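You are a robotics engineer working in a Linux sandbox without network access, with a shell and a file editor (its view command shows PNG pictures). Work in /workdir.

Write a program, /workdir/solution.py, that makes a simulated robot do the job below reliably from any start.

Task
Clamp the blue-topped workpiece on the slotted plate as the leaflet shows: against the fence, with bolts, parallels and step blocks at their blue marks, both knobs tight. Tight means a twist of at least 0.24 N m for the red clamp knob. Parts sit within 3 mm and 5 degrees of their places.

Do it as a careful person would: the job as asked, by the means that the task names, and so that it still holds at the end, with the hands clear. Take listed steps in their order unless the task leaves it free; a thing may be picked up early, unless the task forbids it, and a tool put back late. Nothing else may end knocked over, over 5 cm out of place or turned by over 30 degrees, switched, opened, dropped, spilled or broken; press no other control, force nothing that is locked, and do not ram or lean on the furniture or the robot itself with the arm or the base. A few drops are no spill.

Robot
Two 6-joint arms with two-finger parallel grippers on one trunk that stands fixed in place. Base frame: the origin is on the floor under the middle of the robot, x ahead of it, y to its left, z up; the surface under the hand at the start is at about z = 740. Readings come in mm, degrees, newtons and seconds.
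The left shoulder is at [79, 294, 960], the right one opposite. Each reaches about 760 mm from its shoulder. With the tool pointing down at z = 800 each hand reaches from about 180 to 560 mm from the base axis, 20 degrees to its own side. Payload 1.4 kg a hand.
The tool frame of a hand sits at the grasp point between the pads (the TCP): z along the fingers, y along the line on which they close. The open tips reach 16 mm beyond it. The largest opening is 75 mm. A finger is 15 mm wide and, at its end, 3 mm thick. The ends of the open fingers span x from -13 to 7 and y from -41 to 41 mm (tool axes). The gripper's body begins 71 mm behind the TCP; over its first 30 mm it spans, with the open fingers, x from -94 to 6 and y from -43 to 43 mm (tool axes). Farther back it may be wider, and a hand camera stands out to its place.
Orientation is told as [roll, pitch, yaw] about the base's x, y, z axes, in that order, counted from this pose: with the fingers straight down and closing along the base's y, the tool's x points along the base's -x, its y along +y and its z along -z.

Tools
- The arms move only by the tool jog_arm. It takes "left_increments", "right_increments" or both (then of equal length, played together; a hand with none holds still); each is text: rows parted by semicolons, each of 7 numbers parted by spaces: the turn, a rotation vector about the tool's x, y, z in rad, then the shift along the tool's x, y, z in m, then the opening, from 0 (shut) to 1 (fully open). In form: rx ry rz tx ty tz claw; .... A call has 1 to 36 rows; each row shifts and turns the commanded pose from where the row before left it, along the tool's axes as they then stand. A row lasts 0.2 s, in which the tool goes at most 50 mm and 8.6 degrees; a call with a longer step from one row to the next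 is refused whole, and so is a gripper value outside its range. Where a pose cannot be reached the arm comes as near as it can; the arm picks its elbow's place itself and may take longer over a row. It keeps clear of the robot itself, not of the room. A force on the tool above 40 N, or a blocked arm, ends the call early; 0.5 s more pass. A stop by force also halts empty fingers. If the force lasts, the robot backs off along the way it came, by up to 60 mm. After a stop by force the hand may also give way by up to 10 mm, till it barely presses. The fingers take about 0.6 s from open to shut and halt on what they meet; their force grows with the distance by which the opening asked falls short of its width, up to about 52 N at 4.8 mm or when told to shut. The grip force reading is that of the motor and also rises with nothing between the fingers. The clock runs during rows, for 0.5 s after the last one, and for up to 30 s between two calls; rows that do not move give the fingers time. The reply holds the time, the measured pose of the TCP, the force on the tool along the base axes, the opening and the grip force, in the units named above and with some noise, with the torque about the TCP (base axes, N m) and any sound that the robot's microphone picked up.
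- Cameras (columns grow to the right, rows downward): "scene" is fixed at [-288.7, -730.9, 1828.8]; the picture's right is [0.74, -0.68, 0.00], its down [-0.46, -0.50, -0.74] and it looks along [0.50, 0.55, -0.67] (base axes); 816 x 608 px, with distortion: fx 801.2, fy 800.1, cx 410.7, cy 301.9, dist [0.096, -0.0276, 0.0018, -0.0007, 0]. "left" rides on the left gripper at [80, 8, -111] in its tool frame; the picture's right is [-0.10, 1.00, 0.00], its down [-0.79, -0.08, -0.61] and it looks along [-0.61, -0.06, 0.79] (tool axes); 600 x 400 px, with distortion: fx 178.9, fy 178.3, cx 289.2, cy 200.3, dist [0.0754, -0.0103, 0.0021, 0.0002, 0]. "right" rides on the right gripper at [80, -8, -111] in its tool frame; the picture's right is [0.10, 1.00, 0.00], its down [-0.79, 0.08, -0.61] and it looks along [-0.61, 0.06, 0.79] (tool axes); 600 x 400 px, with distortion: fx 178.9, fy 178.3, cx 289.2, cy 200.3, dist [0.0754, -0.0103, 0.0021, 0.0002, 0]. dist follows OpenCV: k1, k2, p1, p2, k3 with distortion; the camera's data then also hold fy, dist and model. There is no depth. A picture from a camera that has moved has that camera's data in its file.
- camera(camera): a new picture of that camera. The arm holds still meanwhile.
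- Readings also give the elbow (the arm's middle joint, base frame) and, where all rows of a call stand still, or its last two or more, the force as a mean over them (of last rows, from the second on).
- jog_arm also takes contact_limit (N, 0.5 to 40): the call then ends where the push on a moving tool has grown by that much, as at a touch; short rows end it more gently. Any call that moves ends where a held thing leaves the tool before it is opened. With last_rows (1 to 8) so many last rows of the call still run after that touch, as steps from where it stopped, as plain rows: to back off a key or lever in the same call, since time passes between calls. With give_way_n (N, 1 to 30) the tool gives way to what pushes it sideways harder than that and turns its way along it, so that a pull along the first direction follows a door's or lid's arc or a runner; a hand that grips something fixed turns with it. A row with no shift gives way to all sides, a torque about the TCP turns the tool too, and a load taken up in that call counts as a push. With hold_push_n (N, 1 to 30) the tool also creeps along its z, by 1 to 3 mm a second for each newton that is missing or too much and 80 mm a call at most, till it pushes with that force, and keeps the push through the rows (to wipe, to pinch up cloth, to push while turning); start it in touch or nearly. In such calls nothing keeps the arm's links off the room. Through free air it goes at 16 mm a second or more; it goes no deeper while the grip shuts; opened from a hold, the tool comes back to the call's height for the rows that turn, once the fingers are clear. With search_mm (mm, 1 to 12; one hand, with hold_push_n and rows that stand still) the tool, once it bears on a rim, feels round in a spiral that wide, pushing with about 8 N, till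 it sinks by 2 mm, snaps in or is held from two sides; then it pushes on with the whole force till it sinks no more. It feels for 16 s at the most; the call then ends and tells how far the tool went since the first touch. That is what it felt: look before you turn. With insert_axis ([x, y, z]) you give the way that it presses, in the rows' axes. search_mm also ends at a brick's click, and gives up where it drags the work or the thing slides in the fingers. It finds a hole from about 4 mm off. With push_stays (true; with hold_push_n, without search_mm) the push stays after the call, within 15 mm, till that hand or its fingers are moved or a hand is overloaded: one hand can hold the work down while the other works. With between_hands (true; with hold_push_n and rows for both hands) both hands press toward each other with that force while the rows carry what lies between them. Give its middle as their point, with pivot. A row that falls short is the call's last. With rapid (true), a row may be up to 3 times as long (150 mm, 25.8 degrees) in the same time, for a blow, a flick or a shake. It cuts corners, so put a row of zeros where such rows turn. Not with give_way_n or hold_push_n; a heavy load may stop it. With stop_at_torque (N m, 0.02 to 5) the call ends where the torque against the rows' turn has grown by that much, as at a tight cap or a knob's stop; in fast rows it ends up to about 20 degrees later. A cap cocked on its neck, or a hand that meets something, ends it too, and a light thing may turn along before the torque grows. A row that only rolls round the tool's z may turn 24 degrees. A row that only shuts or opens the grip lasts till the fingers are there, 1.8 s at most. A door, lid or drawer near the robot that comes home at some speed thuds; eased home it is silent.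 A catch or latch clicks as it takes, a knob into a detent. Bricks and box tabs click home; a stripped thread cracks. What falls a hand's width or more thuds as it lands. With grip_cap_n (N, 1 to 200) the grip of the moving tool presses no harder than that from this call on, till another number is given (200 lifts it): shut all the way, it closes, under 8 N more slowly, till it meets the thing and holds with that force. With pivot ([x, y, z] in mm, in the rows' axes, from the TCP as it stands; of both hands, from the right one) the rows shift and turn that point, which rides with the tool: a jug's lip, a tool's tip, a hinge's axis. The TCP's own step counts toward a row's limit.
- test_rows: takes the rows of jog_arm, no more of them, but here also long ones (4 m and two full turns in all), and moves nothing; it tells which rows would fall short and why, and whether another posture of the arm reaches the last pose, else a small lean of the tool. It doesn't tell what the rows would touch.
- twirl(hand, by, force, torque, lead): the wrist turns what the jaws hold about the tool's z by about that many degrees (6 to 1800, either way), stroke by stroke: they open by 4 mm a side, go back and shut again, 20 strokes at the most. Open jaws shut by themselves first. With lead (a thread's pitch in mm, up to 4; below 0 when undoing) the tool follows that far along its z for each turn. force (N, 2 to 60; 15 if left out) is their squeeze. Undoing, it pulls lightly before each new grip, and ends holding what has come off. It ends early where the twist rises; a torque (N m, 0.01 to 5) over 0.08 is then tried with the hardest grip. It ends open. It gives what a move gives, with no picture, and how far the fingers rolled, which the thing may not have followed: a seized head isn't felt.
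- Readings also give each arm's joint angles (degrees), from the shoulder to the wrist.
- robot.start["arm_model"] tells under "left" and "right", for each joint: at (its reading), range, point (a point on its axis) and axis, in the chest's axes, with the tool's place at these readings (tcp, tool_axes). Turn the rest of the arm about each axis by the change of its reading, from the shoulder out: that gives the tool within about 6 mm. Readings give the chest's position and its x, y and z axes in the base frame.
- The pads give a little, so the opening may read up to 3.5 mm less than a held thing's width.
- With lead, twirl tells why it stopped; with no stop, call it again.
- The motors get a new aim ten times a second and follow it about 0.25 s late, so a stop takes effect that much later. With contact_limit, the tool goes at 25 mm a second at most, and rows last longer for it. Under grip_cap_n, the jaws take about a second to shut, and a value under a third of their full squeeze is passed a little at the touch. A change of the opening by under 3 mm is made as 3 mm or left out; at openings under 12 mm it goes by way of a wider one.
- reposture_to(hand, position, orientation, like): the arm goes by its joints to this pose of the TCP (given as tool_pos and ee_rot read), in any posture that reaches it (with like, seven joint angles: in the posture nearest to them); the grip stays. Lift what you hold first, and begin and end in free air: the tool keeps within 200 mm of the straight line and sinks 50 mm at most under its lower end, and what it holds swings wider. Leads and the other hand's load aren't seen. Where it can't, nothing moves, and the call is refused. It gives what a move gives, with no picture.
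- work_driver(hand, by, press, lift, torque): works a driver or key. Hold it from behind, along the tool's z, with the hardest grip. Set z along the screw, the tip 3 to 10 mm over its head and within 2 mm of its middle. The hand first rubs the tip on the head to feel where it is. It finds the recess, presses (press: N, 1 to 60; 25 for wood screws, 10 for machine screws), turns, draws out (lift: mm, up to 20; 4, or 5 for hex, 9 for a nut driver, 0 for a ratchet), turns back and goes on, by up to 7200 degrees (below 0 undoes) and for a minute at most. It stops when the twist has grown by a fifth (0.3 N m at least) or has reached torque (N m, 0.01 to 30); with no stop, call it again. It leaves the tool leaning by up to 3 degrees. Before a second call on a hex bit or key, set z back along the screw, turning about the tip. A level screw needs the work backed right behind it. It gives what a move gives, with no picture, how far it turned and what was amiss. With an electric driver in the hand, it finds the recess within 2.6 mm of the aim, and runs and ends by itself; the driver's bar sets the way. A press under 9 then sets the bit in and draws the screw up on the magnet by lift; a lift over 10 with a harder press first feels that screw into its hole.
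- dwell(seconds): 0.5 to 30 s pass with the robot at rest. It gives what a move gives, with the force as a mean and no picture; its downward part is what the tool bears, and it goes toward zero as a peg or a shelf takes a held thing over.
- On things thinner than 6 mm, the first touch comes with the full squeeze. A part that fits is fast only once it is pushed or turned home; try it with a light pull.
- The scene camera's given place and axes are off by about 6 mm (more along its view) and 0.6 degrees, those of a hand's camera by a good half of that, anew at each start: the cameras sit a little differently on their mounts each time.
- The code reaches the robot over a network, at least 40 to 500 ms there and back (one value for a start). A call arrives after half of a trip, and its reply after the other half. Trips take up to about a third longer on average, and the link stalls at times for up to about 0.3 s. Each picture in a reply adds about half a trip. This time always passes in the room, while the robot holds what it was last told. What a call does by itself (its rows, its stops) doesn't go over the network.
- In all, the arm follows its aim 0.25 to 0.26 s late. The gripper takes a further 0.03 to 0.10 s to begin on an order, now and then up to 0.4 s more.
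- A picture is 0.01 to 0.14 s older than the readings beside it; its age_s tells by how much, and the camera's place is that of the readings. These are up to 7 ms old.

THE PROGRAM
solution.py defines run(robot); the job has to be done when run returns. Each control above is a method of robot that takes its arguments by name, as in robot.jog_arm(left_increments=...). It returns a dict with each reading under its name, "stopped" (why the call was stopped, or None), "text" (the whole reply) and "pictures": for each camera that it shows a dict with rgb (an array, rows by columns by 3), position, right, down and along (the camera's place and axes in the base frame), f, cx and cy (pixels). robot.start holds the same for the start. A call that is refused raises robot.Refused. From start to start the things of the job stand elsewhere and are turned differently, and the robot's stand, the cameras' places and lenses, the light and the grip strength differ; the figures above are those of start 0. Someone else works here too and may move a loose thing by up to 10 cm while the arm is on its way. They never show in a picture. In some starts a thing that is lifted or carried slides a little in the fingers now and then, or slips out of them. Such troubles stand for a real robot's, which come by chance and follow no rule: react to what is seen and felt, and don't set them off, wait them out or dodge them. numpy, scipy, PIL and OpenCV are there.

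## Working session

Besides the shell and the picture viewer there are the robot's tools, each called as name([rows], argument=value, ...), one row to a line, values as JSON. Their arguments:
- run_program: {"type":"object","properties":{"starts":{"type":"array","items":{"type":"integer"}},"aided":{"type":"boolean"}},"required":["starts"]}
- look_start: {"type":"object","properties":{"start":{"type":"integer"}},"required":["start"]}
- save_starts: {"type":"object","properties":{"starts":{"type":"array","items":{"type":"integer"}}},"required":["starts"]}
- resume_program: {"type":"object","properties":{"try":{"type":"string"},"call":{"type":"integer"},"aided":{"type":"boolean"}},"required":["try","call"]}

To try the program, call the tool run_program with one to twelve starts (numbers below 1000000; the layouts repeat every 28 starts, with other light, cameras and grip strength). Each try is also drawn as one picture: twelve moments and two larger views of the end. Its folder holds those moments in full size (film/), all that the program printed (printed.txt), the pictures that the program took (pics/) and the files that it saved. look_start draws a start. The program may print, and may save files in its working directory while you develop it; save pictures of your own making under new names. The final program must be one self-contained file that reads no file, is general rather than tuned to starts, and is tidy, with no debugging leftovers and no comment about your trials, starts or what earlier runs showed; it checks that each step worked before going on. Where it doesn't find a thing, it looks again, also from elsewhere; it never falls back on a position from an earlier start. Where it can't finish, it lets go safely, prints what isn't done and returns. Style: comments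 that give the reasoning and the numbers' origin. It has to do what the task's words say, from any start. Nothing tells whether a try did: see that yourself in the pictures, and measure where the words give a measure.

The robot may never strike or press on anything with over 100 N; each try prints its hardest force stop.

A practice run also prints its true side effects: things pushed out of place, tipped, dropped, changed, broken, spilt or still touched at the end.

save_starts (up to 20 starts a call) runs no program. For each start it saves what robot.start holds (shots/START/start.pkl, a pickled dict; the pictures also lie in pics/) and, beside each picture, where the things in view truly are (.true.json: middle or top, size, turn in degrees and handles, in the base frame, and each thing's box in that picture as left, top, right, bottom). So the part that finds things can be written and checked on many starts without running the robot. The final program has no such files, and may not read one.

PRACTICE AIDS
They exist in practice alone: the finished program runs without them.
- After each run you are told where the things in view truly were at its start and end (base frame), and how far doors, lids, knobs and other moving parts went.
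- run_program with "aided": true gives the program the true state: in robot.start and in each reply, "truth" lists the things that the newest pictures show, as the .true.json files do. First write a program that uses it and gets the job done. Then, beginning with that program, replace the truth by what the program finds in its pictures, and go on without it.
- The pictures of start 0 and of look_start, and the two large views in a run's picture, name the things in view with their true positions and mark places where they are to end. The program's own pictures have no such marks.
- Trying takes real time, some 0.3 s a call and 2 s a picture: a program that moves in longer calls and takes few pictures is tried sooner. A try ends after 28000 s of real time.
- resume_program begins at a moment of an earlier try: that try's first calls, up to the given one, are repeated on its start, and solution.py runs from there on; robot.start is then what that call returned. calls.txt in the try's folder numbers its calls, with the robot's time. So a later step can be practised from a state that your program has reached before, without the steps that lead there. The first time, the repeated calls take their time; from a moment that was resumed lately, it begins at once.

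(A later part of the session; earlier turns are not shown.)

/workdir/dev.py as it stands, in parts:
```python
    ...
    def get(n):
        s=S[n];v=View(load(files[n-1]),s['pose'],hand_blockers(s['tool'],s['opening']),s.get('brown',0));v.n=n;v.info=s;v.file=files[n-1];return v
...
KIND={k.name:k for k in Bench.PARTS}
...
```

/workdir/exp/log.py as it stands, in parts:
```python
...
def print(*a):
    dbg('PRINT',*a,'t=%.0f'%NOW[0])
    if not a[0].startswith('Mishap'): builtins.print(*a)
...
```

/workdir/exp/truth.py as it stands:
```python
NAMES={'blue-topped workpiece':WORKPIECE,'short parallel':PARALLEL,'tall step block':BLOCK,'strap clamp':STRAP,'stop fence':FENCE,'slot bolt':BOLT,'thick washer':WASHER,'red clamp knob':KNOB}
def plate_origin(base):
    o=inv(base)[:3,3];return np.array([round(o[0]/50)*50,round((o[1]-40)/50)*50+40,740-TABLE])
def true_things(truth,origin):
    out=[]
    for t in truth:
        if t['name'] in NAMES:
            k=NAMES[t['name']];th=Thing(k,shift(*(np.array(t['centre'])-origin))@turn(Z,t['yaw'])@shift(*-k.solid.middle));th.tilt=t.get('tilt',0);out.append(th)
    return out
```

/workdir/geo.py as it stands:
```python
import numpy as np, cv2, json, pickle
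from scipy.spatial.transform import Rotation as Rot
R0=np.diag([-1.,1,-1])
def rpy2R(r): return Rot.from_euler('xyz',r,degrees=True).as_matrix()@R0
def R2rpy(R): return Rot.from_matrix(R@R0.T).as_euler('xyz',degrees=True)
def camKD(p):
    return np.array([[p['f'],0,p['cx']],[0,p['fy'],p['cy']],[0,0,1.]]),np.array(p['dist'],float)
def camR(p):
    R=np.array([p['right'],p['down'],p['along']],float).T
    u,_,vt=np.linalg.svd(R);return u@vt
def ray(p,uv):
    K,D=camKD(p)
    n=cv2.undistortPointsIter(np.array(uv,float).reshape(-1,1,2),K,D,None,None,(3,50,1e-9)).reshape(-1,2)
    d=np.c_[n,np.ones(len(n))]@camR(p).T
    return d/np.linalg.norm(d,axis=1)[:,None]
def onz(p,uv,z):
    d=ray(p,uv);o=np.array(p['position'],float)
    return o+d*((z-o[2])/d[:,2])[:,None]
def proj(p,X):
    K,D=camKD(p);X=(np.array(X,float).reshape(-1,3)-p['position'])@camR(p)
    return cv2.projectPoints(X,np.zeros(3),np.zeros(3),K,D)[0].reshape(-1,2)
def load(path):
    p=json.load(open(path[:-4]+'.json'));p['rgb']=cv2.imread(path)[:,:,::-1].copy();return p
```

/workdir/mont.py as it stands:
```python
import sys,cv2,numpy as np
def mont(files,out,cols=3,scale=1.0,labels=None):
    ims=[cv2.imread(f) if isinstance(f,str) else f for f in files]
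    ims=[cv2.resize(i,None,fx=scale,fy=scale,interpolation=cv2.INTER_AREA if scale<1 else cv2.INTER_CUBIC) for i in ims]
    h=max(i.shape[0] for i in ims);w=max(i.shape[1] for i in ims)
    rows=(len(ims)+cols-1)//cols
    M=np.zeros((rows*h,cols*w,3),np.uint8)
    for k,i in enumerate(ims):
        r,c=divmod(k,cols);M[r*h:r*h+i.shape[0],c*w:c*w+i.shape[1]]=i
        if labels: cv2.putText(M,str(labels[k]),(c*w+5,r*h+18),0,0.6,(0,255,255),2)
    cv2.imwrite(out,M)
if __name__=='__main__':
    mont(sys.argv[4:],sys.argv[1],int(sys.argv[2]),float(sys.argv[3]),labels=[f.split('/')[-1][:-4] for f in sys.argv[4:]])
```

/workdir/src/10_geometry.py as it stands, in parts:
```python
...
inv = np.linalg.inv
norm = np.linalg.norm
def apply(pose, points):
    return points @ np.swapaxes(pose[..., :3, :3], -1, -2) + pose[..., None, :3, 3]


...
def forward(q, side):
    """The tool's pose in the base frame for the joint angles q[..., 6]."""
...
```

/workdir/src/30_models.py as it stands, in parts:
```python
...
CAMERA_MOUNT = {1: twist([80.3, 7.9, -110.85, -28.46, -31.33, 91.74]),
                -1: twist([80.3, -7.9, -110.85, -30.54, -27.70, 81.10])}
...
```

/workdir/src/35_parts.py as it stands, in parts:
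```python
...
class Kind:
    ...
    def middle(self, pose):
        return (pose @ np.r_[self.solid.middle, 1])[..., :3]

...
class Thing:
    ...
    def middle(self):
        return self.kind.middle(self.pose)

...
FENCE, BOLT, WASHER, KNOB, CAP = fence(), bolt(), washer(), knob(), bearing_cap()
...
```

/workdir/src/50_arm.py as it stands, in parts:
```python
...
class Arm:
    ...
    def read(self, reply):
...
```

```bash
cd /workdir; cat sv.py; cat dev.py; cat fin.py
```

```text
# usage: sv.py run half what n...   what: kind name (zoom on the nearest known thing/load), overlays all known things
from dev import *
run,half,what=sys.argv[1],float(sys.argv[2]),sys.argv[3]
L,get=runviews(run);ims=[]
for n in map(int,sys.argv[4:]):
    v=get(n);s=v.info;items=[(KIND[k].solid,p) for k,p in s['things'] if p is not None]
    if s['load']: items.append((KIND[s['load']].solid,s['tool']@s['hold']))
    c=[KIND[k].middle(p) for k,p in s['things'] if p is not None and k.startswith(what)]
    if what=='load': p=KIND[s['load']].middle(s['tool']@s['hold'])
    elif what=='tcp': p=s['tool'][:3,3]
    elif ',' in what: p=np.array(eval(what),float)
    else: p=min(c,key=lambda m:norm(m-s['tool'][:3,3]))
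    if half==0: ims.append(full(v));continue
    ims+=[label(zoom(v,p,half,380)[0],n),over(v,p,half,items,380,items)]
tile(ims,4 if half else 3)
import glob,pickle,json,time,sys
exec(compile(''.join(open(f).read() for f in sorted(glob.glob('/workdir/src/*.py'))),'src','exec'))
from geo import load
from mont import mont
np.set_printoptions(precision=2,suppress=True,linewidth=200)
def draw(view,items,crop=None,k=4,others=(),raw=False):
    """items: [(shape,pose)]; returns BGR crop around the first item"""
    P=[]
    for shape,pose in items:
        rows,out=shape.edges(apply(inv(pose),view.eye[None])[0]);p=apply(pose,rows[:,:3]);s=view.sees(p,others);P.append((view.project(p[s]),out[s]))
    if crop is None or np.isscalar(crop):
        u=P[0][0] if len(P[0][0]) else np.array([[300,200.]]);c=(u.min(0)+u.max(0))/2;r=crop or max(30,(u.max(0)-u.min(0)).max()/2+12)
        k=k if crop else 200/r;crop=(c[0]-r,c[1]-r,c[0]+r,c[1]+r)
    M=np.array([[k,0,-crop[0]*k],[0,k,-crop[1]*k]],float)
    im=cv2.warpAffine(view.rgb,M,(int((crop[2]-crop[0])*k),int((crop[3]-crop[1])*k)),flags=cv2.INTER_CUBIC).clip(0,255)
    im=(255*(im/255)**.75).astype('u1')[:,:,::-1].copy()
    if not raw:
      for u,out in P:
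        for x,o in zip(u*k+M[:,2],out): cv2.circle(im,tuple(int(v*16) for v in x),12,(0,255,0) if o else (0,255,255),-1,cv2.LINE_AA,4)
    return im
def runviews(run):
    L=pickle.load(open(f'/workdir/runs/{run}/log.pkl','rb'))
    files=sorted((f for f in glob.glob(f'/workdir/runs/{run}/pics/*.png') if not f.split('/')[-1].startswith('000_')),key=lambda f:int(f.split('/')[-1].split('_')[0]))
    S={s['n']:s for s in L['snaps']}
    def get(n):
        s=S[n];v=View(load(files[n-1]),s['pose'],hand_blockers(s['tool'],s['opening']),s.get('brown',0));v.n=n;v.info=s;v.file=files[n-1];return v
    return L,get
def zoom(v,p,half,out=400,up=True):
    """virtual upright pinhole view centred on world point p, covering +-half mm"""
    z=unit(p-v.eye);x=unit(np.cross(z,[0,0,1.]));y=np.cross(z,x);g=(np.arange(out)-out/2+.5)/out*2*half
    P=p+g[None,:,None]*x+g[:,None,None]*y
    im=cv2.remap(v.rgb,v.project(P).astype('f4'),None,cv2.INTER_CUBIC).clip(0,255)
    def to(Q):
        d=Q-v.eye;d=d/(d@z)[:,None]*((p-v.eye)@z);return np.c_[d@x,d@y]/(2*half)*out+out/2-.5
    return (255*(im/255)**.75).astype('u1')[:,:,::-1].copy(),to
def over(v,p,half,items,out=400,others=()):
    im,to=zoom(v,p,half,out)
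    for shape,pose in items:
        rows,o=shape.edges(apply(inv(pose),v.eye[None])[0]);P=apply(pose,rows[:,:3]);s=v.sees(P,others)
        for x,k in zip(to(P[s]),o[s]): cv2.circle(im,tuple(int(a*16) for a in x),14,(0,255,0) if k else (0,255,255),-1,cv2.LINE_AA,4)
    return im
def plane(v,o,ex,ey,rx,ry,k=10,tick=5):
    """rectify onto the plane o+a*ex+b*ey (b up), with ticks"""
    a=np.arange(rx[0],rx[1],1/k)+.5/k;b=np.arange(ry[1],ry[0],-1/k)-.5/k
    P=np.array(o,float)+a[None,:,None]*np.array(ex,float)+b[:,None,None]*np.array(ey,float)
    im=cv2.remap(v.rgb,v.project(P).astype('f4'),None,cv2.INTER_CUBIC).clip(0,255)
    im=(255*(im/255)**.6).astype('u1')[:,:,::-1].copy()
    for x in np.arange(np.ceil(rx[0]/tick)*tick,rx[1],tick):
        for y in np.arange(np.ceil(ry[0]/tick)*tick,ry[1],tick):
            c=(int((x-rx[0])*k),int((ry[1]-y)*k));cv2.drawMarker(im,c,(0,255,255) if x and y else (0,0,255),cv2.MARKER_CROSS,5,1)
        if x%(2*tick)==0: cv2.putText(im,'%g'%x,(int((x-rx[0])*k)-6,im.shape[0]-3),0,.4,(0,255,0),1)
    for y in np.arange(np.ceil(ry[0]/tick)*tick,ry[1],tick): cv2.putText(im,'%g'%y,(0,int((ry[1]-y)*k)+4),0,.4,(0,255,0),1)
    return im

KIND={k.name:k for k in Bench.PARTS}
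def tile(ims,cols,name='tmp/t.png'):
    h=max(i.shape[0] for i in ims);w=max(i.shape[1] for i in ims);rows=-(-len(ims)//cols);o=np.zeros((rows*h,cols*w,3),'u1')
    for k,i in enumerate(ims): o[k//cols*h:k//cols*h+i.shape[0],k%cols*w:k%cols*w+i.shape[1]]=i
    cv2.imwrite('/workdir/'+name,o)
def label(im,t): cv2.putText(im,str(t),(4,14),0,.5,(255,255,0),1);return im
def full(v): return label((255*(v.rgb/255)**.75).astype('u1')[:,:,::-1].copy(),v.n)
# fin.py run... : true offsets (mm) of each built-in part from its place over time (from the logged truth)
from dev import *
exec(open('exp/truth.py').read())
PL=[('bolt',0,43),('bolt',0,-43),('fence',32,0),('parallel',-12.5,-20),('parallel',-12.5,20),('workpiece',0,0),('step block',0,-77.5),('step block',0,77.5),('strap',0,-55),('strap',0,55)]
for run in sys.argv[1:]:
    L=pickle.load(open(f'runs/{run}/log.pkl','rb'));out=[]
    for name,x,y in PL:
        H=[]
        for s in L['snaps']:
            if not s.get('truth') or s['load']==name: continue
            for t in true_things(s['truth'],plate_origin(s['base'])):
                d=(t.middle-[x,y,0])[:2]
                if t.kind.name==name and norm(d)<9:
                    h='%d,%d'%tuple(np.round(d+1e-3)) if name not in('parallel','step block') else '%.1f,%.1f'%tuple(d)
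                    if not H or H[-1][1]!=h: H.append((s['n'],h))
        out.append(name[:5]+' '+' > '.join(h for n,h in H[-3:]))
    print(run,' | '.join(out))
```

```bash
cd /workdir; awk '/STEP washer -1/{f=1} /STEP washer 1/{f=0} f' runs/027_start25/dbg.txt | grep -v "!! send" | grep -v "  snap" | cut -c1-200 | head -90; python - <<'E'
from dev import *
exec(open('exp/truth.py').read())
L=pickle.load(open('runs/027_start25/log.pkl','rb'));last=None
for s in L['snaps']:
    if s['n']>300 and s['n']<385 and s.get('truth'):
        T=[(t.middle.round().tolist(),t.tilt) for t in true_things(s['truth'],plate_origin(s['base'])) if t.kind is WASHER]
        if T!=last: print(s['n'],s['load'],T)
        last=T
E
```

```text
STEP washer -1
  review bolt (-0.7 -43.2 -13.6 yaw -89.9 tilt 0.2) err [ 0.4 -0.2  0.4] yaw 0
   sightings washer [332, 333] 0.76+0.48 [  24. -263.  -10.]
  inspect washer (23.8 -263.0 -12.3 yaw 2.5 tilt 3.9) err [-0.3 -0.1  0.7] yaw 0 cpu 127
 pick washer right cost 2.9 w 22 tilt 4 q [-7. 62. 59. 56. 85. 20.] hold [   0.    0.   13.   -0. -180.   -0.] to (-0.5 -43.2 50.0 yaw -75.0 tilt 0.0)
     grip 38.0 -> 37.4
     sight c=0.74 s=0.49 n=48
   track washer (23.3 -262.6 -12.3 yaw 2.5 tilt 3.9) moved [-0.4  0.4 -0.  -0.  -0.  -0. ] err [-0.8  0.3  0.7] yaw 0
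     sight c=0.53 s=0.32 n=48
   track washer (24.8 -262.1 -12.3 yaw 2.5 tilt 3.9) moved [ 1.5  0.5 -0.1  0.   0.   0. ] err [0.7 0.9 0.7] yaw 0
     settle 1 [-0.44  0.41  1.49 -0.05  0.42  0.38] ()
     settle 5 [-0.24  0.11  0.67  0.55 -0.03 -0.23] ()
     grip 0.0 -> 19.2
     load s=0.19 n=46 [ 0.  -0.2  0.  -0.  -0.  -0. ] d2=0
     load s=0.55 n=48 [0.6 0.2 4.2 0.  0.1 0. ] d2=224
   see_load SLID (25.1 -261.1 27.4 yaw -27.1 tilt 3.3) err [ 3.  -0.2 -3.6] yaw 0 T2
     load s=0.58 n=48 [-0.3 -0.1 -0.1  0.1 -0.1 -0. ] d2=3
     load s=0.58 n=48 [ 0.  -0.1 -0.6  0.1 -0.1 -0. ] d2=3
   see_load  (-5.0 -42.9 79.2 yaw -74.5 tilt 1.5) err [ 1.1 -1.9 -3.8] yaw 0 T3
     load s=0.66 n=48 [-0.1  0.  -0.1  0.1 -0.1 -0. ] d2=0
     load s=0.67 n=48 [ 0.1 -0.  -0.4  0.1 -0.2 -0. ] d2=1
   see_load  (3.8 -40.2 73.4 yaw -74.8 tilt 1.3) err [ 0.7 -2.3 -4.6] yaw 0 T2
     settle 8 [ 0.77  0.22  1.05  0.35 -0.07  0.42] ()
     load s=0.63 n=48 [-0.1  0.  -0.1  0.1 -0.2 -0. ] d2=1
     load s=0.63 n=48 [ 0.1  0.  -0.4  0.1 -0.4 -0. ] d2=1
   see_load  (-0.3 -43.3 68.0 yaw -75.3 tilt 0.5) err [ 0.7 -2.3 -4. ] yaw -0 T1
     settle 1 [0.04 0.19 0.68 0.3  0.09 0.42] ()
     load s=0.64 n=48 [-0.2  0.  -0.1  0.  -0.1 -0. ] d2=1
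     load s=0.64 n=48 [ 0.   0.  -0.4  0.  -0.3 -0. ] d2=2
   see_load  (0.3 -43.1 68.0 yaw -75.3 tilt 0.6) err [ 1.3 -2.1 -4. ] yaw -0 T1
     settle 0 [0.25 0.34 0.68 0.35 0.06 0.31] ()
  approach ->-0.2 (0.5 -43.1 64.2 yaw -75.4 tilt 0.4) F [-2.2, -0.7, 0.8]
  push short [-2.4 -1.6 -4.5] (1.9 -41.5 59.9 yaw -75.0 tilt 0.7)
  push short [-2.4 -1.5 -8.8] (1.9 -41.6 58.8 yaw -75.0 tilt 1.5)
     grip 38.5 -> 38.2
     sight c=-0.19 s=0.48 n=38
PRINT Mishap: a washer is not where it was expected. t=1627
   sightings washer [342, 343] 0.41+0.20 [ 36. -40.   2.] | 0.24+0.20 [-32. -33.   1.] | 0.14+0.31 [  6. -44.  46.]
  inspect washer None  cpu 130
   sightings washer [344, 345, 346] 0.45+0.13 [ 61. -93.   3.] | 0.43+0.12 [-35.  -1.   2.] | 0.37+0.13 [ 32. -94.   2.] | 0.32+0.11 [ 62. -41.   3.]
   sightings washer [347, 348, 349] 0.43+0.65 [60. 38. -2.] | 0.40+0.23 [-33.  92.  -1.] | 0.42+0.16 [ 33. -95.   2.] | 0.36+0.18 [-60. -94.   3.]
   sightings washer [350, 351] 0.27+0.11 [61. 65.  2.] | 0.12+0.20 [55. 22.  3.] | 0.00+0.00 [60. 38. -2.]
  inspect washer None  cpu 133
   sightings washer [362, 363, 364] 0.43+0.58 [  26. -332.  -12.] | 0.42+0.16 [ 33. -92.  -2.] | 0.38+0.18 [-33.   1.   1.] | 0.30+0.16 [-60.  93.   4.]
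   sightings washer [365, 366] 0.71+0.55 [  26. -331.  -10.]
  inspect washer (26.4 -330.9 -12.2 yaw -0.0 tilt 4.2) err [ 0.3 -0.7  0.8] yaw -0 cpu 137
  review bolt (-0.5 -43.1 -13.6 yaw -89.6 tilt 0.2) err [-0.4 -0.1  0.4] yaw 0
   sightings washer [369, 370] 0.65+0.49 [  26. -331.  -10.]
  inspect washer (26.1 -331.2 -12.2 yaw 0.3 tilt 4.2) err [ 0.  -1.1  0.8] yaw -0 cpu 138
 pick washer right cost 3.4 w 22 tilt 11 q [-11.  56.  69.  45.  91.   3.] hold [   0.    0.   14.   -0. -173.   -0.] to (-0.3 -43.1 50.0 yaw 90.0 tilt 0.0)
     grip 38.0 -> 38.2
     sight c=0.66 s=0.57 n=48
   track washer (26.1 -331.2 -12.2 yaw 0.4 tilt 4.2) moved [ 0. -0. -0.  0. -0.  0.] err [ 0.  -1.1  0.8] yaw -0
     sight c=0.78 s=0.48 n=48
   track washer (25.5 -331.3 -12.2 yaw 0.4 tilt 4.2) moved [-0.6 -0.1  0.   0.  -0.   0. ] err [-0.6 -1.2  0.8] yaw -0
     settle 1 [ 1.15 -0.    1.73 -0.16 -0.25  0.04] ()
     settle 6 [ 0.57  0.19  0.88 -0.05  0.23 -0.02] ()
     grip 0.0 -> 19.3
     load s=0.40 n=48 [ 0.  -0.   0.1  0.   0.1 -0. ] d2=0
     load s=0.42 n=48 [-0.1  0.1  0.4  0.   0.5 -0. ] d2=1
   see_load  (23.7 -331.2 29.2 yaw -14.5 tilt 3.7) err [ 0.7 -1.1  0.2] yaw 0 T3
     load s=0.23 n=48 [ 0.2 -0.   0.1 -0.  -0.1  0. ] d2=1
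     load s=0.23 n=48 [ 0.1  0.   0.3 -0.  -0.3  0. ] d2=1
   see_load  (-0.5 -43.1 82.4 yaw 89.9 tilt 0.2) err [ 0.5 -0.1 -0.6] yaw 0 T3
     load s=0.25 n=48 [ 0.1  0.2  0.  -0.   0.  -0. ] d2=0
     load s=0.25 n=48 [ 0.   0.2  0.3 -0.   0.1 -0. ] d2=1
   see_load  (0.3 -42.2 68.3 yaw 90.2 tilt 0.5) err [ 0.3 -0.2  0.3] yaw 0 T3
     settle 0 [ 0.44 -0.3   0.35 -0.06 -0.04 -0.22] ()
  approach ->-6.0 (-2.1 -43.5 58.3 yaw 90.2 tilt 0.6) F [-4.9, -2.3, 0.4]
  push short [-0.4 -0.2 -0.3] (0.1 -42.8 55.7 yaw 90.0 tilt 0.0)
  push short [-0.4 -0.3  0.7] (0.1 -42.8 49.3 yaw 89.9 tilt 0.2)
     grip 38.0 -> 38.2
     sight c=0.35 s=0.34 n=31
   track washer (0.0 -42.3 46.0 yaw 90.0 tilt 0.0) moved [ 0.4 -0.2  0.   0.   0.  -0. ] err [1.  0.7 0. ] yaw 0
DONE washer -1 (0.0 -42.3 46.0 yaw 90.0 tilt 0.0) call 1186 t=1777 cpu 139
301 strap [([24.0, -263.0, -11.0], 0), ([26.0, -331.0, -11.0], 0)]
336 washer [([22.0, -261.0, 33.0], 2), ([26.0, -330.0, -11.0], 0)]
337 washer [([-6.0, -41.0, 85.0], 3), ([26.0, -330.0, -11.0], 0)]
338 washer [([3.0, -38.0, 80.0], 2), ([26.0, -330.0, -11.0], 0)]
339 washer [([-1.0, -41.0, 74.0], 1), ([26.0, -330.0, -11.0], 0)]
341 None [([1.0, -21.0, 43.0], 150), ([26.0, -330.0, -11.0], 0)]
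373 washer [([1.0, -21.0, 43.0], 150), ([23.0, -330.0, 31.0], 3)]
374 washer [([1.0, -21.0, 43.0], 150), ([-1.0, -43.0, 85.0], 3)]
375 washer [([1.0, -21.0, 43.0], 150), ([0.0, -42.0, 70.0], 3)]
376 None [([0.0, -20.0, 43.0], 151), ([-1.0, -43.0, 48.0], 0)]
```

```bash
cd /workdir; cat > holds.py <<'E'
# holds.py runs: planned hold vs. true hold (tool axes), and estimated vs. true
from dev import *
exec(open('exp/truth.py').read())
rows=[]
for run in sys.argv[1:]:
    L=pickle.load(open(f'runs/{run}/log.pkl','rb'));groups=[];prev=None
    for s in L['snaps']:
        if s['load'] and s['load']!=prev: groups.append([])
        if s['load']: groups[-1].append(s)
        prev=s['load']
    for g in groups:
        k=KIND[g[0]['load']];P=[];E=[]
        for s in g:
            if not s['locked'] or not s.get('truth') or norm(s['tool'][:2,3])>130: continue
            m=k.middle(s['tool']@s['hold']);T=[t for t in true_things(s['truth'],plate_origin(s['base'])) if t.kind is k]
            if not T: continue
            t=min(T,key=lambda t:norm(t.middle-m));true=apply(inv(s['tool']),t.middle[None])[0]
            if norm(t.middle-m)>15: continue
            P.append(true-k.middle(g[0]['hold']));E.append(k.middle(s['hold'])-true)
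        if len(P)>=2: rows.append((run,g[0]['n'],k.name,np.median(P,0),np.median(E,0),np.ptp(P,axis=0)))
for name in KIND:
    R=[r for r in rows if r[2]==name];P=np.array([r[3] for r in R]);E=np.array([r[4] for r in R])
    print('%-10s n=%d'%(name,len(R)),'true-planned med',np.median(P,0).round(1),'mad',(1.48*np.median(abs(P-np.median(P,0)),0)).round(1),'| est-true med',np.median(E,0).round(1),'sd',E.std(0).round(1))
for r in rows:
    if norm(r[3])>2.6 or norm(r[4])>2.6: print(r[0],r[1],r[2],'true-planned',r[3].round(1),'est-true',r[4].round(1),'range',r[5].round(0))
E
python holds.py $(ls runs | grep "^02[67]")
```

```text
bolt       n=36 true-planned med [ 0.1 -0.1 -0.3] mad [0.8 0.2 0.8] | est-true med [-0.6 -0.3  0.3] sd [0.5 0.6 1.4]
fence      n=15 true-planned med [-0.5  0.1 -0.7] mad [0.5 0.2 0.9] | est-true med [-0.1 -0.2  0.8] sd [0.7 0.2 1.4]
parallel   n=34 true-planned med [-0.6  0.   0. ] mad [1.  0.2 0.4] | est-true med [ 0.2 -0.  -0.1] sd [0.6 0.3 0.7]
workpiece  n=14 true-planned med [-0.4 -0.2  0.6] mad [1.  0.2 0.9] | est-true med [-0.1  0.2  0. ] sd [0.7 0.2 0.7]
step block n=37 true-planned med [ 0.1  0.  -0.3] mad [0.6 0.2 0.6] | est-true med [-0.8 -0.1  0.3] sd [0.5 0.3 0.7]
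strap      n=35 true-planned med [ 0.1 -0.  -0.4] mad [0.7 0.3 0.6] | est-true med [-0.4  0.1  0.7] sd [0.4 0.3 0.7]
washer     n=20 true-planned med [ 0.7  0.1 -0.2] mad [1.  0.2 0.5] | est-true med [-0.7 -0.   0.3] sd [0.8 0.2 1. ]
knob       n=15 true-planned med [-0.  -0.  -0.5] mad [0.5 0.2 0.6] | est-true med [-0.6  0.   0.2] sd [0.7 0.3 0.7]
026_start18 77 fence true-planned [ 1.7 -0.2 -2.5] est-true [-1.8  0.4  2.5] range [1. 1. 1.]
026_start18 114 workpiece true-planned [ 1.8 -0.  -1.8] est-true [-1.9 -0.1  1.7] range [1. 0. 1.]
026_start18 168 step block true-planned [ 0.2  0.4 -2.9] est-true [-1.2 -0.4  2.1] range [1. 1. 0.]
026_start18 323 knob true-planned [ 2.5 -0.1 -2. ] est-true [-1.9  0.1  2. ] range [1. 1. 1.]
026_start23 114 parallel true-planned [-2.5 -0.1 -1.4] est-true [2.3 0.4 1.3] range [0. 1. 1.]
026_start3 31 bolt true-planned [-0.  -0.1  0.1] est-true [ 0.4 -2.  -1.9] range [1. 1. 1.]
026_start3 68 fence true-planned [-1.5  0.2 -0.7] est-true [ 0.1  0.  -3.6] range [1. 1. 1.]
027_start19 404 strap true-planned [ 0.5  0.  -0.3] est-true [-1.  -0.   2.5] range [1. 1. 1.]
027_start20 44 bolt true-planned [ 0.9 -0.1  6.9] est-true [ 0.3 -1.5 -6.4] range [1. 0. 1.]
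027_start20 80 parallel true-planned [-1.2 -0.3  3.2] est-true [ 0.7  0.4 -3.3] range [1. 1. 0.]
027_start25 336 washer true-planned [ 3.  -0.1  0.2] est-true [-2.3  0.4  4. ] range [0. 1. 1.]
027_start3 154 step block true-planned [ 3.3 -0.3 17.1] est-true [-1.7 -0.1 -1.5] range [1. 0. 1.]
027_start3 193 strap true-planned [-0.1  0.  -2.7] est-true [-0.2 -0.4  2.5] range [1. 1. 1.]
027_start3 259 washer true-planned [ 1.5  0.1 -1.6] est-true [-2.3 -0.1  1.4] range [1. 1. 1.]
```

```bash
cd /workdir; awk '/STEP strap 1/{f=1} f' runs/027_start6/dbg.txt | grep -v "!! send" | grep -v "  snap\|     load" | cut -c1-190 | head -75
```

```text
STEP strap 1
  review bolt (0.2 43.1 -13.6 yaw 90.2 tilt 0.0) err [0.2 0.1 0.4] yaw 1
   sightings strap [331, 332] 0.74+0.52 [ 47. 331. -25.]
   sightings step block [331, 332] 0.43+0.27 [ 48. 319. -10.] | 0.53+0.20 [ 47. 328. -24.] | 0.45+0.10 [ 36. 330. -13.] | 0.21+0.06 [ 46. 308. -25.]
  inspect strap (47.3 330.9 -30.0 yaw 88.6 tilt 0.1) err [1.3 0.9 0. ] yaw -0 cpu 135
 pick strap left cost 3.1 w 24 tilt 23 q [ -1.  58.  68.  52.  66. -94.] hold [ -0.  -0.  21. 177.   0. -35.] to (0.0 55.0 36.0 yaw 90.0 tilt 0.0)
     grip 40.0 -> 40.0
     sight c=0.42 s=0.51 n=136
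   track strap (46.5 329.7 -30.0 yaw 88.2 tilt 0.1) moved [-1.3  0.7 -0.   0.  -0.  -0.4] err [ 0.5 -0.3 -0. ] yaw -1
     sight c=0.40 s=0.38 n=124
   track strap (47.1 330.0 -30.1 yaw 88.1 tilt 0.0) moved [ 0.4 -0.6 -0.1  0.  -0.  -0. ] err [ 1.1  0.  -0.1] yaw -1
     settle 1 [ 0.66 -0.88  2.15  0.22  0.18  0.07] ()
     settle 5 [ 0.34 -0.14  0.18  0.31 -0.23 -0.04] ()
     grip 0.0 -> 23.5
   see_load SLID (45.1 328.3 18.5 yaw 88.6 tilt 1.3) err [ 0.2 -0.6  0.5] yaw -0 T1
   see_load  (-3.3 53.7 72.9 yaw 89.7 tilt 2.0) err [ 0.9 -1.4 -0.1] yaw -0 T2
   see_load  (1.5 50.7 70.6 yaw 89.9 tilt 0.9) err [ 0.4 -1.2 -0.4] yaw -0 T1
     settle 1 [ 0.03 -0.38  1.26  0.05  0.26 -0.17] ()
   see_load  (0.6 52.0 67.9 yaw 90.1 tilt 0.7) err [ 0.6 -0.9 -1.1] yaw 0 T1
     settle 0 [ 0.44 -0.64  0.81  0.03  0.28 -0.11] ()
  approach ->2.8 (0.7 52.0 67.3 yaw 90.1 tilt 0.4) F [-8.0, 4.2, -2.3]
  push short [-1.1  0.7 -4. ] (1.4 51.3 59.5 yaw 89.8 tilt 0.5)
  push short [ 0.2 -0.3 -2.4] (0.1 52.3 42.4 yaw 89.6 tilt 0.3)
   see_load  (0.1 57.1 38.1 yaw 90.1 tilt 0.2) err [ 0.1 -0.9  0.1] yaw 0
     settle 3 [-0.18 -0.23 -1.06  0.81 -0.22 -0.21] ()
   see_load  (1.3 55.1 41.5 yaw 90.2 tilt 1.1) err [ 0.2 -0.8 -0.5] yaw 0 T1
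     settle 2 [ 0.49 -0.7  -0.21  0.88 -0.42 -0.25] ()
   see_load  (-0.0 55.4 40.2 yaw 90.2 tilt 1.1) err [-0.  -1.5 -0.8] yaw 0 T1
     settle 1 [ 0.02 -0.48 -0.21  0.95 -0.32 -0.26] ()
  approach ->3.5 (0.8 54.7 39.5 yaw 90.1 tilt 1.2) F [-5.8, 2.2, -0.5]
  touch_down off 1.9 (0.3 53.1 36.8 yaw 90.3 tilt 1.2) aim (0.1 55.0 36.0 yaw 90.0 tilt 0.0)
   see_load  (-0.2 55.7 37.5 yaw 89.7 tilt 0.2) err [-0.2 -3.3 -2.5] yaw 1
     settle 4 [-0.33 -0.02 -1.48  0.23  0.02 -0.08] ()
   see_load  (1.2 54.3 42.3 yaw 90.0 tilt 0.7) err [ 0.2 -2.6 -3.7] yaw 0 T1
     settle 0 [-0.04 -0.06 -2.04  0.26  0.01 -0.01] ()
  approach ->1.4 (0.5 55.0 37.4 yaw 90.1 tilt 0.2) F [2.3, -1.2, -0.5]
  touch_down off 0.8 (-0.3 54.4 36.2 yaw 90.2 tilt 0.3) aim (0.1 55.0 36.0 yaw 90.0 tilt 0.0)
     grip 40.8 -> 40.5
     sight c=0.47 s=0.45 n=104
   track strap (-0.0 57.7 36.0 yaw 89.3 tilt 0.0) moved [ 3.5  0.2 -0.  -0.   0.  -0.7] err [-0.  -0.3 -0. ] yaw -1
  review strap (0.0 57.9 35.8 yaw 89.4 tilt 0.1) err [ 0.  -0.1 -0.2] yaw -1
PRINT Mishap: a strap is 2.9 mm off its place. t=1534
   sightings strap [349, 350] 0.55+0.66 [ 0. 58. 40.] | 0.32+0.52 [32. 59.  7.]
   sightings step block [349, 350] 0.28+0.30 [23. 39. 22.] | 0.30+0.24 [20. 61.  8.]
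  inspect strap (0.1 58.1 35.5 yaw 89.4 tilt 0.1) err [ 0.   0.1 -0.5] yaw -1 cpu 140
  review bolt (0.4 43.0 -13.7 yaw 90.0 tilt 0.0) err [0.4 0.  0.3] yaw 1
   sightings strap [353, 354] 0.63+0.72 [35. 69.  5.] | 0.49+0.77 [ 0. 58. 40.]
   sightings step block [353, 354] 0.23+0.18 [24. 53. 23.]
  inspect strap (33.7 68.6 0.0 yaw -90.4 tilt 0.0) err [ 33.7  10.6 -36. ] yaw 180 cpu 142
 pick strap left cost 9.9 w 24 tilt 30 q [ 28.  65.  48.  48.  62. -60.] hold [  19.    0.   14.   -0. -150.   -0.] to (-125.0 60.0 -30.0 yaw 0.0 tilt 0.0)
     grip 30.0 -> 30.5
     sight c=-0.28 s=0.10 n=86
PRINT Mishap: a strap is not where it was expected. t=1567
  review bolt (-1.9 42.6 -13.7 yaw 90.0 tilt 0.1) err [-0.9 -0.4  0.3] yaw 1 T2
   sightings strap [358, 359] 0.12+0.45 [31. 67.  5.] | 0.27+0.12 [35. 90. 10.] | 0.22+0.10 [-26.  58.  36.]
  inspect strap None  cpu 145
   sightings strap [360, 361, 362] 0.52+0.33 [ 72.  57. -25.] | 0.51+0.26 [ 76.   3. -16.] | 0.50+0.25 [ 78.  26. -18.] | 0.53+0.21 [-15. -57.  36.]
   sightings strap [363, 364] 0.00+0.00 [ 72.  57. -25.]
  inspect strap None  cpu 150
   sightings strap [365, 366, 367] 0.11+0.65 [ 30. 137. -17.]
   sightings strap [368, 369] 0.54+0.36 [-18.  93.  35.] | 0.40+0.03 [ 34. 144. -26.] | -0.13+0.00 [ 34. 127. -20.]
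   sightings step block [368, 369] 
  inspect strap (-13.3 93.9 35.0 yaw -148.3 tilt 89.9) err [-14.3  36.6  -6. ] yaw 67 cpu 155
 pick strap right cost 6.9 w 24 tilt 67 q [ 51.  42. 113. -35. 133.  22.] hold [   3.    0.   19. -177.   -0.  -35.] to (0.0 55.0 36.0 yaw 90.0 tilt 0.0)
     grip 40.0 -> 40.5
     sight c=0.03 s=0.14 n=130
PRINT Mishap: a strap is not where it was expected. t=1667
  review bolt (-2.0 42.9 -13.7 yaw 90.0 tilt 0.2) err [-1.2 -0.   0.3] yaw 1 T2
   sightings strap [373, 374] 0.25+0.19 [-18.  90.  35.]
  inspect strap None  cpu 159
   sightings strap [375, 376, 377] 0.42+0.29 [-203.  138.    6.] | 0.21+0.41 [ 28. 140. -21.] | 0.31+0.05 [14. 37. 34.]
   sightings strap [378, 379, 380] 0.08+0.98 [ 32. 137. -16.] | 0.40+0.51 [48. 15. 12.] | 0.42+0.49 [48. -5. 12.] | 0.37+0.21 [-27.  33.  37.]
   sightings strap [381, 382] 0.44+0.33 [ 18. 158. -19.] | 0.39+0.05 [ 33. 143. -24.] | -0.10+0.00 [ 32. 126. -26.]
  inspect strap None  cpu 166
   sightings strap [393, 394, 395] 0.44+0.39 [32. 67.  5.] | 0.44+0.21 [-17. -47.  36.] | 0.39+0.20 [-204.  158.    5.] | 0.27+0.21 [19. 66. 18.]
```

```bash
cd /workdir; cat runs/02[5-7]_*/dbg.txt | grep "!! send" | grep -o "\['.*'\]\|\[\".*\"\]" | sed 's/[0-9.]\+/N/g' | sort | uniq -c | sort -rn | cut -c1-420 | head -12; grep -n "robot's body" runs/027_start20/dbg.txt | head -2 | cut -c1-500; awk '/STEP parallel -1/{f=1} f' runs/027_start20/dbg.txt | grep -v "  snap\|     load\|settle" | cut -c1-150 | sed -n 8,24p
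```

```text
    954 ['stops so far: N, the hardest at N N']
     18 ['stops so far: N']
      1 ['left hand out of reach, approached as far as the arm can: row N (row N: joint N at its end (N is at the shoulder); short by N mm and N degrees)']
      1 ["left hand out of reach, approached as far as the arm can: row N (row N: the arm would meet the robot's body; short by N mm and N degrees)"]
      1 ["left hand out of reach, approached as far as the arm can: row N (row N: the arm can't take that pose from this posture; short by N mm and N degrees)"]
307:  !! send left [ 0.33 -9.18 -3.22 11.2  -1.05  0.32] [ 64.22  23.18 120.21  40.72 102.41 -54.59] ["left hand out of reach, approached as far as the arm can: row 11 (row 11: the arm would meet the robot's body; short by 4.0 mm and 0.0 degrees)"] [0.4, -1.1, 1.2] t=438
     sight c=0.47 s=0.56 n=96
   track parallel (-61.6 231.4 -28.5 yaw 139.9 tilt 16.0) moved [-0.2 -0.3 -0.1 -0.   0.   0.2] err [ 1.7 -1.2  1.2] yaw -0
     grip 0.0 -> 9.4
   see_load  (-62.5 231.9 25.6 yaw -39.7 tilt 16.2) err [0.9 0.4 0.3] yaw 1 T16
   see_load  (-19.2 -21.0 37.4 yaw 90.0 tilt 0.9) err [-0.1 -0.   3.4] yaw 1 T5
   see_load  (-11.7 -22.6 5.2 yaw 89.4 tilt 0.8) err [-0.8 -0.5  3.2] yaw 0 T3
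   see_load  (-11.2 -21.4 5.3 yaw 90.2 tilt 0.6) err [-0.2 -0.3  3.3] yaw 1 T3
  approach ->4.6 (-10.6 -22.1 4.6 yaw 90.4 tilt 0.6) F [-1.0, -0.4, 3.8]
PRINT Mishap: a parallel met something before it was down. t=428
     grip 0.0 -> 9.0
  !! send left [ 0.33 -9.18 -3.22 11.2  -1.05  0.32] [ 64.22  23.18 120.21  40.72 102.41 -54.59] ["left hand out of reach, approached as far as the ar
  !! send left [ 0.13 -5.91 -4.61 10.59 -0.67  0.1 ] [ 64.11  17.07 115.57  51.47 102.2  -54.59] [] [0.2, 1.3, -2.1] t=439
  !! send left [ 0.13 -5.97 -4.66 10.73 -0.67  0.1 ] [ 64.11  17.02 115.52  51.62 102.2  -54.59] [] [-0.1, 0.1, -3.1] t=441
     grip 18.7 -> 19.1
  !! send left [ 0.02 -2.54 -8.32 11.2  -0.4  -0.02] [ 63.8   11.58 104.25  67.86 102.29 -54.81] [] [-0.1, 0.9, -2.3] t=442
  !! send left [ -0.03   0.18 -11.21  11.1   -0.48   0.  ] [ 63.4   10.09  88.83  84.03 102.3  -55.08] [] [-0.7, -0.4, -1.6] t=444
  !! send left [ 16.82   1.68 -47.66  52.08  37.75  31.09] [ 61.24   9.9   84.49  87.2   98.31 -58.49] ['left hand out of reach, approached as far as 
```

```bash
cd /workdir; python - <<'E'
from dev import *
q=np.array([64.22,23.18,120.21,40.72,102.41,-54.59])
for qq in (q,q-np.array([0.33,-9.18,-3.22,11.2,-1.05,0.32])):
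    T=forward(qq,1);print('tcp',T[:3,3],'cam',(T@CAMERA_MOUNT[1])[:3,3],'wrist',(T@[-44,0,-166,1])[:3],'rear',(T@[-94,0,-60,1])[:3], 'z',T[:3,2],'x',T[:3,0])
# nearest approaches to the trunk in all logged commands
P=[]
for run in sorted(glob.glob('runs/02[5-7]_*')):
    Q=pickle.load(open(run+'/log.pkl','rb'))['q']
    for side in (1,-1):
        q=Q[Q[:,1]==side][:,8:14];T=forward(q,side)
        for n,p in (('tcp',[0,0,0]),('cam',[80,0,-111]),('wrist',[-44,0,-166]),('rear',[-94,0,-60])):
            p=(T@np.r_[p,1])[:,:3];m=abs(p[:,1])<250
            if m.any(): i=p[m][:,0].argmin();P.append((n,p[m][i].round(),run))
for n in ('tcp','cam','wrist','rear'):
    for r in sorted((r for r in P if r[0]==n),key=lambda r:r[1][0])[:5]: print(r)
E
```

```text
tcp [243.94  81.92 815.52] cam [270.52 129.35 941.38] wrist [196.15  18.31 967.71] rear [189.89  -7.86 853.64] z [ 0.16  0.16 -0.97] x [0.47 0.86 0.22]
tcp [245.17  89.77 760.12] cam [271.   133.65 887.42] wrist [196.35  22.02 910.18] rear [190.78  -0.98 795.4 ] z [ 0.17  0.18 -0.97] x [0.47 0.85 0.24]
('tcp', array([242.,  41., 824.]), 'runs/025_start3')
('tcp', array([244.,  82., 865.]), 'runs/027_start20')
('tcp', array([246.,  45., 824.]), 'runs/026_start3')
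('tcp', array([247., -32., 821.]), 'runs/025_start3')
('tcp', array([ 248., -225.,  814.]), 'runs/027_start19')
('cam', array([170., 250., 894.]), 'runs/026_start7')
('cam', array([171., 250., 893.]), 'runs/025_start7')
('cam', array([179., -23., 867.]), 'runs/027_start24')
('cam', array([188., -92., 994.]), 'runs/027_start20')
('cam', array([188., -72., 874.]), 'runs/027_start24')
('wrist', array([196.,  18., 968.]), 'runs/027_start20')
('wrist', array([208.,  31., 911.]), 'runs/027_start24')
('wrist', array([222., -84., 992.]), 'runs/027_start6')
('wrist', array([238.,  16., 997.]), 'runs/025_start7')
('wrist', array([242., 214., 999.]), 'runs/026_start7')
('rear', array([190.,  -8., 854.]), 'runs/027_start20')
('rear', array([207., -64., 932.]), 'runs/027_start24')
('rear', array([208., -99., 877.]), 'runs/027_start6')
('rear', array([210., -50., 922.]), 'runs/025_start7')
('rear', array([211.,  95., 916.]), 'runs/025_start3')
```

View /workdir/start0/pics/000_scene.png

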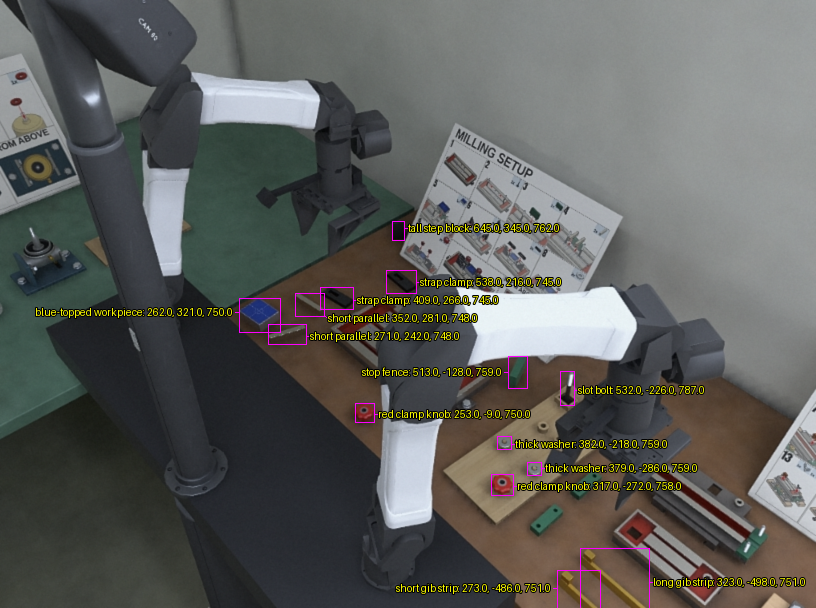

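```bash
cd /workdir; awk '/STEP knob -1/{f=1} f' runs/027_start24/dbg.txt | grep -v "!! send" | grep -v "     load\|settle" | cut -c1-170 | head -66 | grep -v "snap .*plate n=[1-9]"; grep -h "PRINT" runs/027_start3/dbg.txt | head -20
```

```text
STEP knob -1
  review bolt (-0.2 -42.9 -13.7 yaw -89.9 tilt 0.1) err [-0.1  0.1  0.3] yaw 0
   sightings knob [254, 255] 0.60+0.59 [-125. -175.  -20.]
  inspect knob (-124.7 -175.2 -10.0 yaw 38.1 tilt 179.9) err [ 0.2 -0.2  0. ] yaw -0 T180 cpu 97
 pick knob right cost 10.1 w 30 tilt 38 q [ 54.  46. 115.  47. 119. -45.] hold [  5.   0.   4. -51. -10. 150.] to (-125.0 60.0 -15.0 yaw -180.0 tilt 90.0)
     grip 46.0 -> 45.8
     sight c=0.32 s=0.69 n=99
   track knob (-124.9 -175.7 -9.9 yaw 38.0 tilt 179.9) moved [-0.5  0.4 -0.  -0.  -0.   0. ] err [ 0.1 -0.8  0.1] yaw 0 T180
     sight c=0.29 s=0.66 n=101
   track knob (-125.0 -175.7 -9.8 yaw 37.6 tilt 179.9) moved [-0.1 -0.1 -0.1 -0.  -0.   0. ] err [-0.  -0.7  0.2] yaw -0 T180
     grip 0.0 -> 29.5
   see_load  (-122.6 -173.9 48.3 yaw 127.5 tilt 179.5) err [0.4 0.2 3.3] yaw 0 T179
   see_load  (-123.1 58.9 3.4 yaw 177.8 tilt 90.6) err [ 0.  -1.1  0.3] yaw -0 T91
   see_load  (-121.9 62.4 -9.8 yaw -178.5 tilt 89.4) err [ 0.1 -1.6  1.3] yaw 0 T90
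  approach ->1.2 (-123.5 61.7 -13.8 yaw -178.0 tilt 89.3) F [-1.1, -1.5, 3.5]
  touch_down off 4.1 (-123.1 63.6 -14.6 yaw -177.4 tilt 88.8) aim (-125.0 60.0 -15.0 yaw -180.0 tilt 90.0)
     grip 46.5 -> 46.5
     sight c=0.18 s=0.10 n=108
PRINT Mishap: a knob is not where it was expected. t=1145
  review bolt (-0.3 -42.9 -13.8 yaw -89.9 tilt 0.1) err [-0.2  0.2  0.2] yaw 0
   sightings knob [265, 266] 0.81+0.45 [-112.   74.  -15.]
  inspect knob (-111.7 63.7 -15.0 yaw 179.4 tilt 90.0) err [-0.6 -0.3  0. ] yaw 0 T90 cpu 102
 pick knob left cost 5.1 w 30 tilt 15 q [ 48.  25. 127.  12.  80. -40.] hold [-11.  -0.   9. -21. 103. -16.] to (-129.0 133.0 -22.6 yaw -155.2 tilt 54.0)
     grip 46.0 -> 45.5
     sight c=0.70 s=0.55 n=115
   track knob (-111.6 63.8 -14.9 yaw 179.1 tilt 90.0) moved [-0.1  0.1  0.1 -0.1 -0.2 -0. ] err [-0.5 -0.2  0.1] yaw 0 T90
     sight c=0.66 s=0.53 n=114
   track knob (-111.8 63.9 -14.9 yaw 178.9 tilt 90.0) moved [ 0.1 -0.   0.1 -0.1 -0.2 -0. ] err [-0.6 -0.1  0.1] yaw 0 T90
     grip 0.0 -> 29.0
   see_load  (-113.5 63.9 39.7 yaw 177.9 tilt 90.2) err [-0.2  0.9  0.7] yaw 0 T90
   see_load  (-128.9 131.4 -0.8 yaw -155.6 tilt 54.4) err [0.1 0.5 1. ] yaw -0 T54
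   see_load  (-126.3 127.5 -16.2 yaw -157.3 tilt 55.0) err [-0.4  0.7  0.5] yaw -0 T55
  approach ->0.5 (-128.3 132.5 -22.1 yaw -155.5 tilt 53.9) F [-0.5, 2.4, 3.5]
  touch_down off 1.3 (-128.1 132.2 -22.6 yaw -155.9 tilt 53.9) aim (-129.0 133.0 -22.6 yaw -155.2 tilt 54.0)
     grip 46.9 -> 47.0
     sight c=0.67 s=0.71 n=114
   track knob (-127.2 129.8 -22.6 yaw -156.9 tilt 54.0) moved [ 0.2  2.2 -1.4 -1.3 -0.5 -0. ] err [ 0.  -0.3  0.3] yaw -0 T49
   sightings knob [274, 275] 0.78+0.48 [-123.  136.  -17.]
  inspect knob (-127.6 130.0 -22.6 yaw -162.5 tilt 54.0) err [ 0.3 -0.5  0.3] yaw -0 T49 cpu 105
 pick knob left cost 2.9 w 30 tilt 39 q [ 12.  42. 123.  31.  57.  60.] hold [   1.    0.   22. -172.  -34.   23.] to (-0.2 -42.8 64.2 yaw 90.0 tilt 0.0)
     grip 43.0 -> 43.0
PRINT Mishap: a step block is 8.1 mm off its place. t=667
PRINT Mishap: a step block is 1.9 mm off its place. t=685
PRINT Mishap: a strap is 2.7 mm off its place. t=904
PRINT Mishap: a strap is 2.5 mm off its place. t=985
PRINT Mishap: a knob is not where it was expected. t=1397
PRINT Mishap: a knob is not where it was expected. t=1431
PRINT Mishap: the fingers did not get down round a knob. t=1475
PRINT Mishap: the fingers did not get down round a knob. t=1520
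PRINT Mishap: the fingers did not get down round a knob. t=1565
PRINT Mishap: the fingers did not get down round a knob. t=1610
PRINT Mishap: the fingers did not get down round a knob. t=1657
PRINT Mishap: the fingers did not get down round a knob. t=1701
PRINT Mishap: the fingers did not get down round a knob. t=1746
PRINT Mishap: the fingers did not get down round a knob. t=1790
PRINT Stopping: a knob could not be put in its place. t=1790
PRINT Not done: knob not placed, knob not placed. t=1798
```

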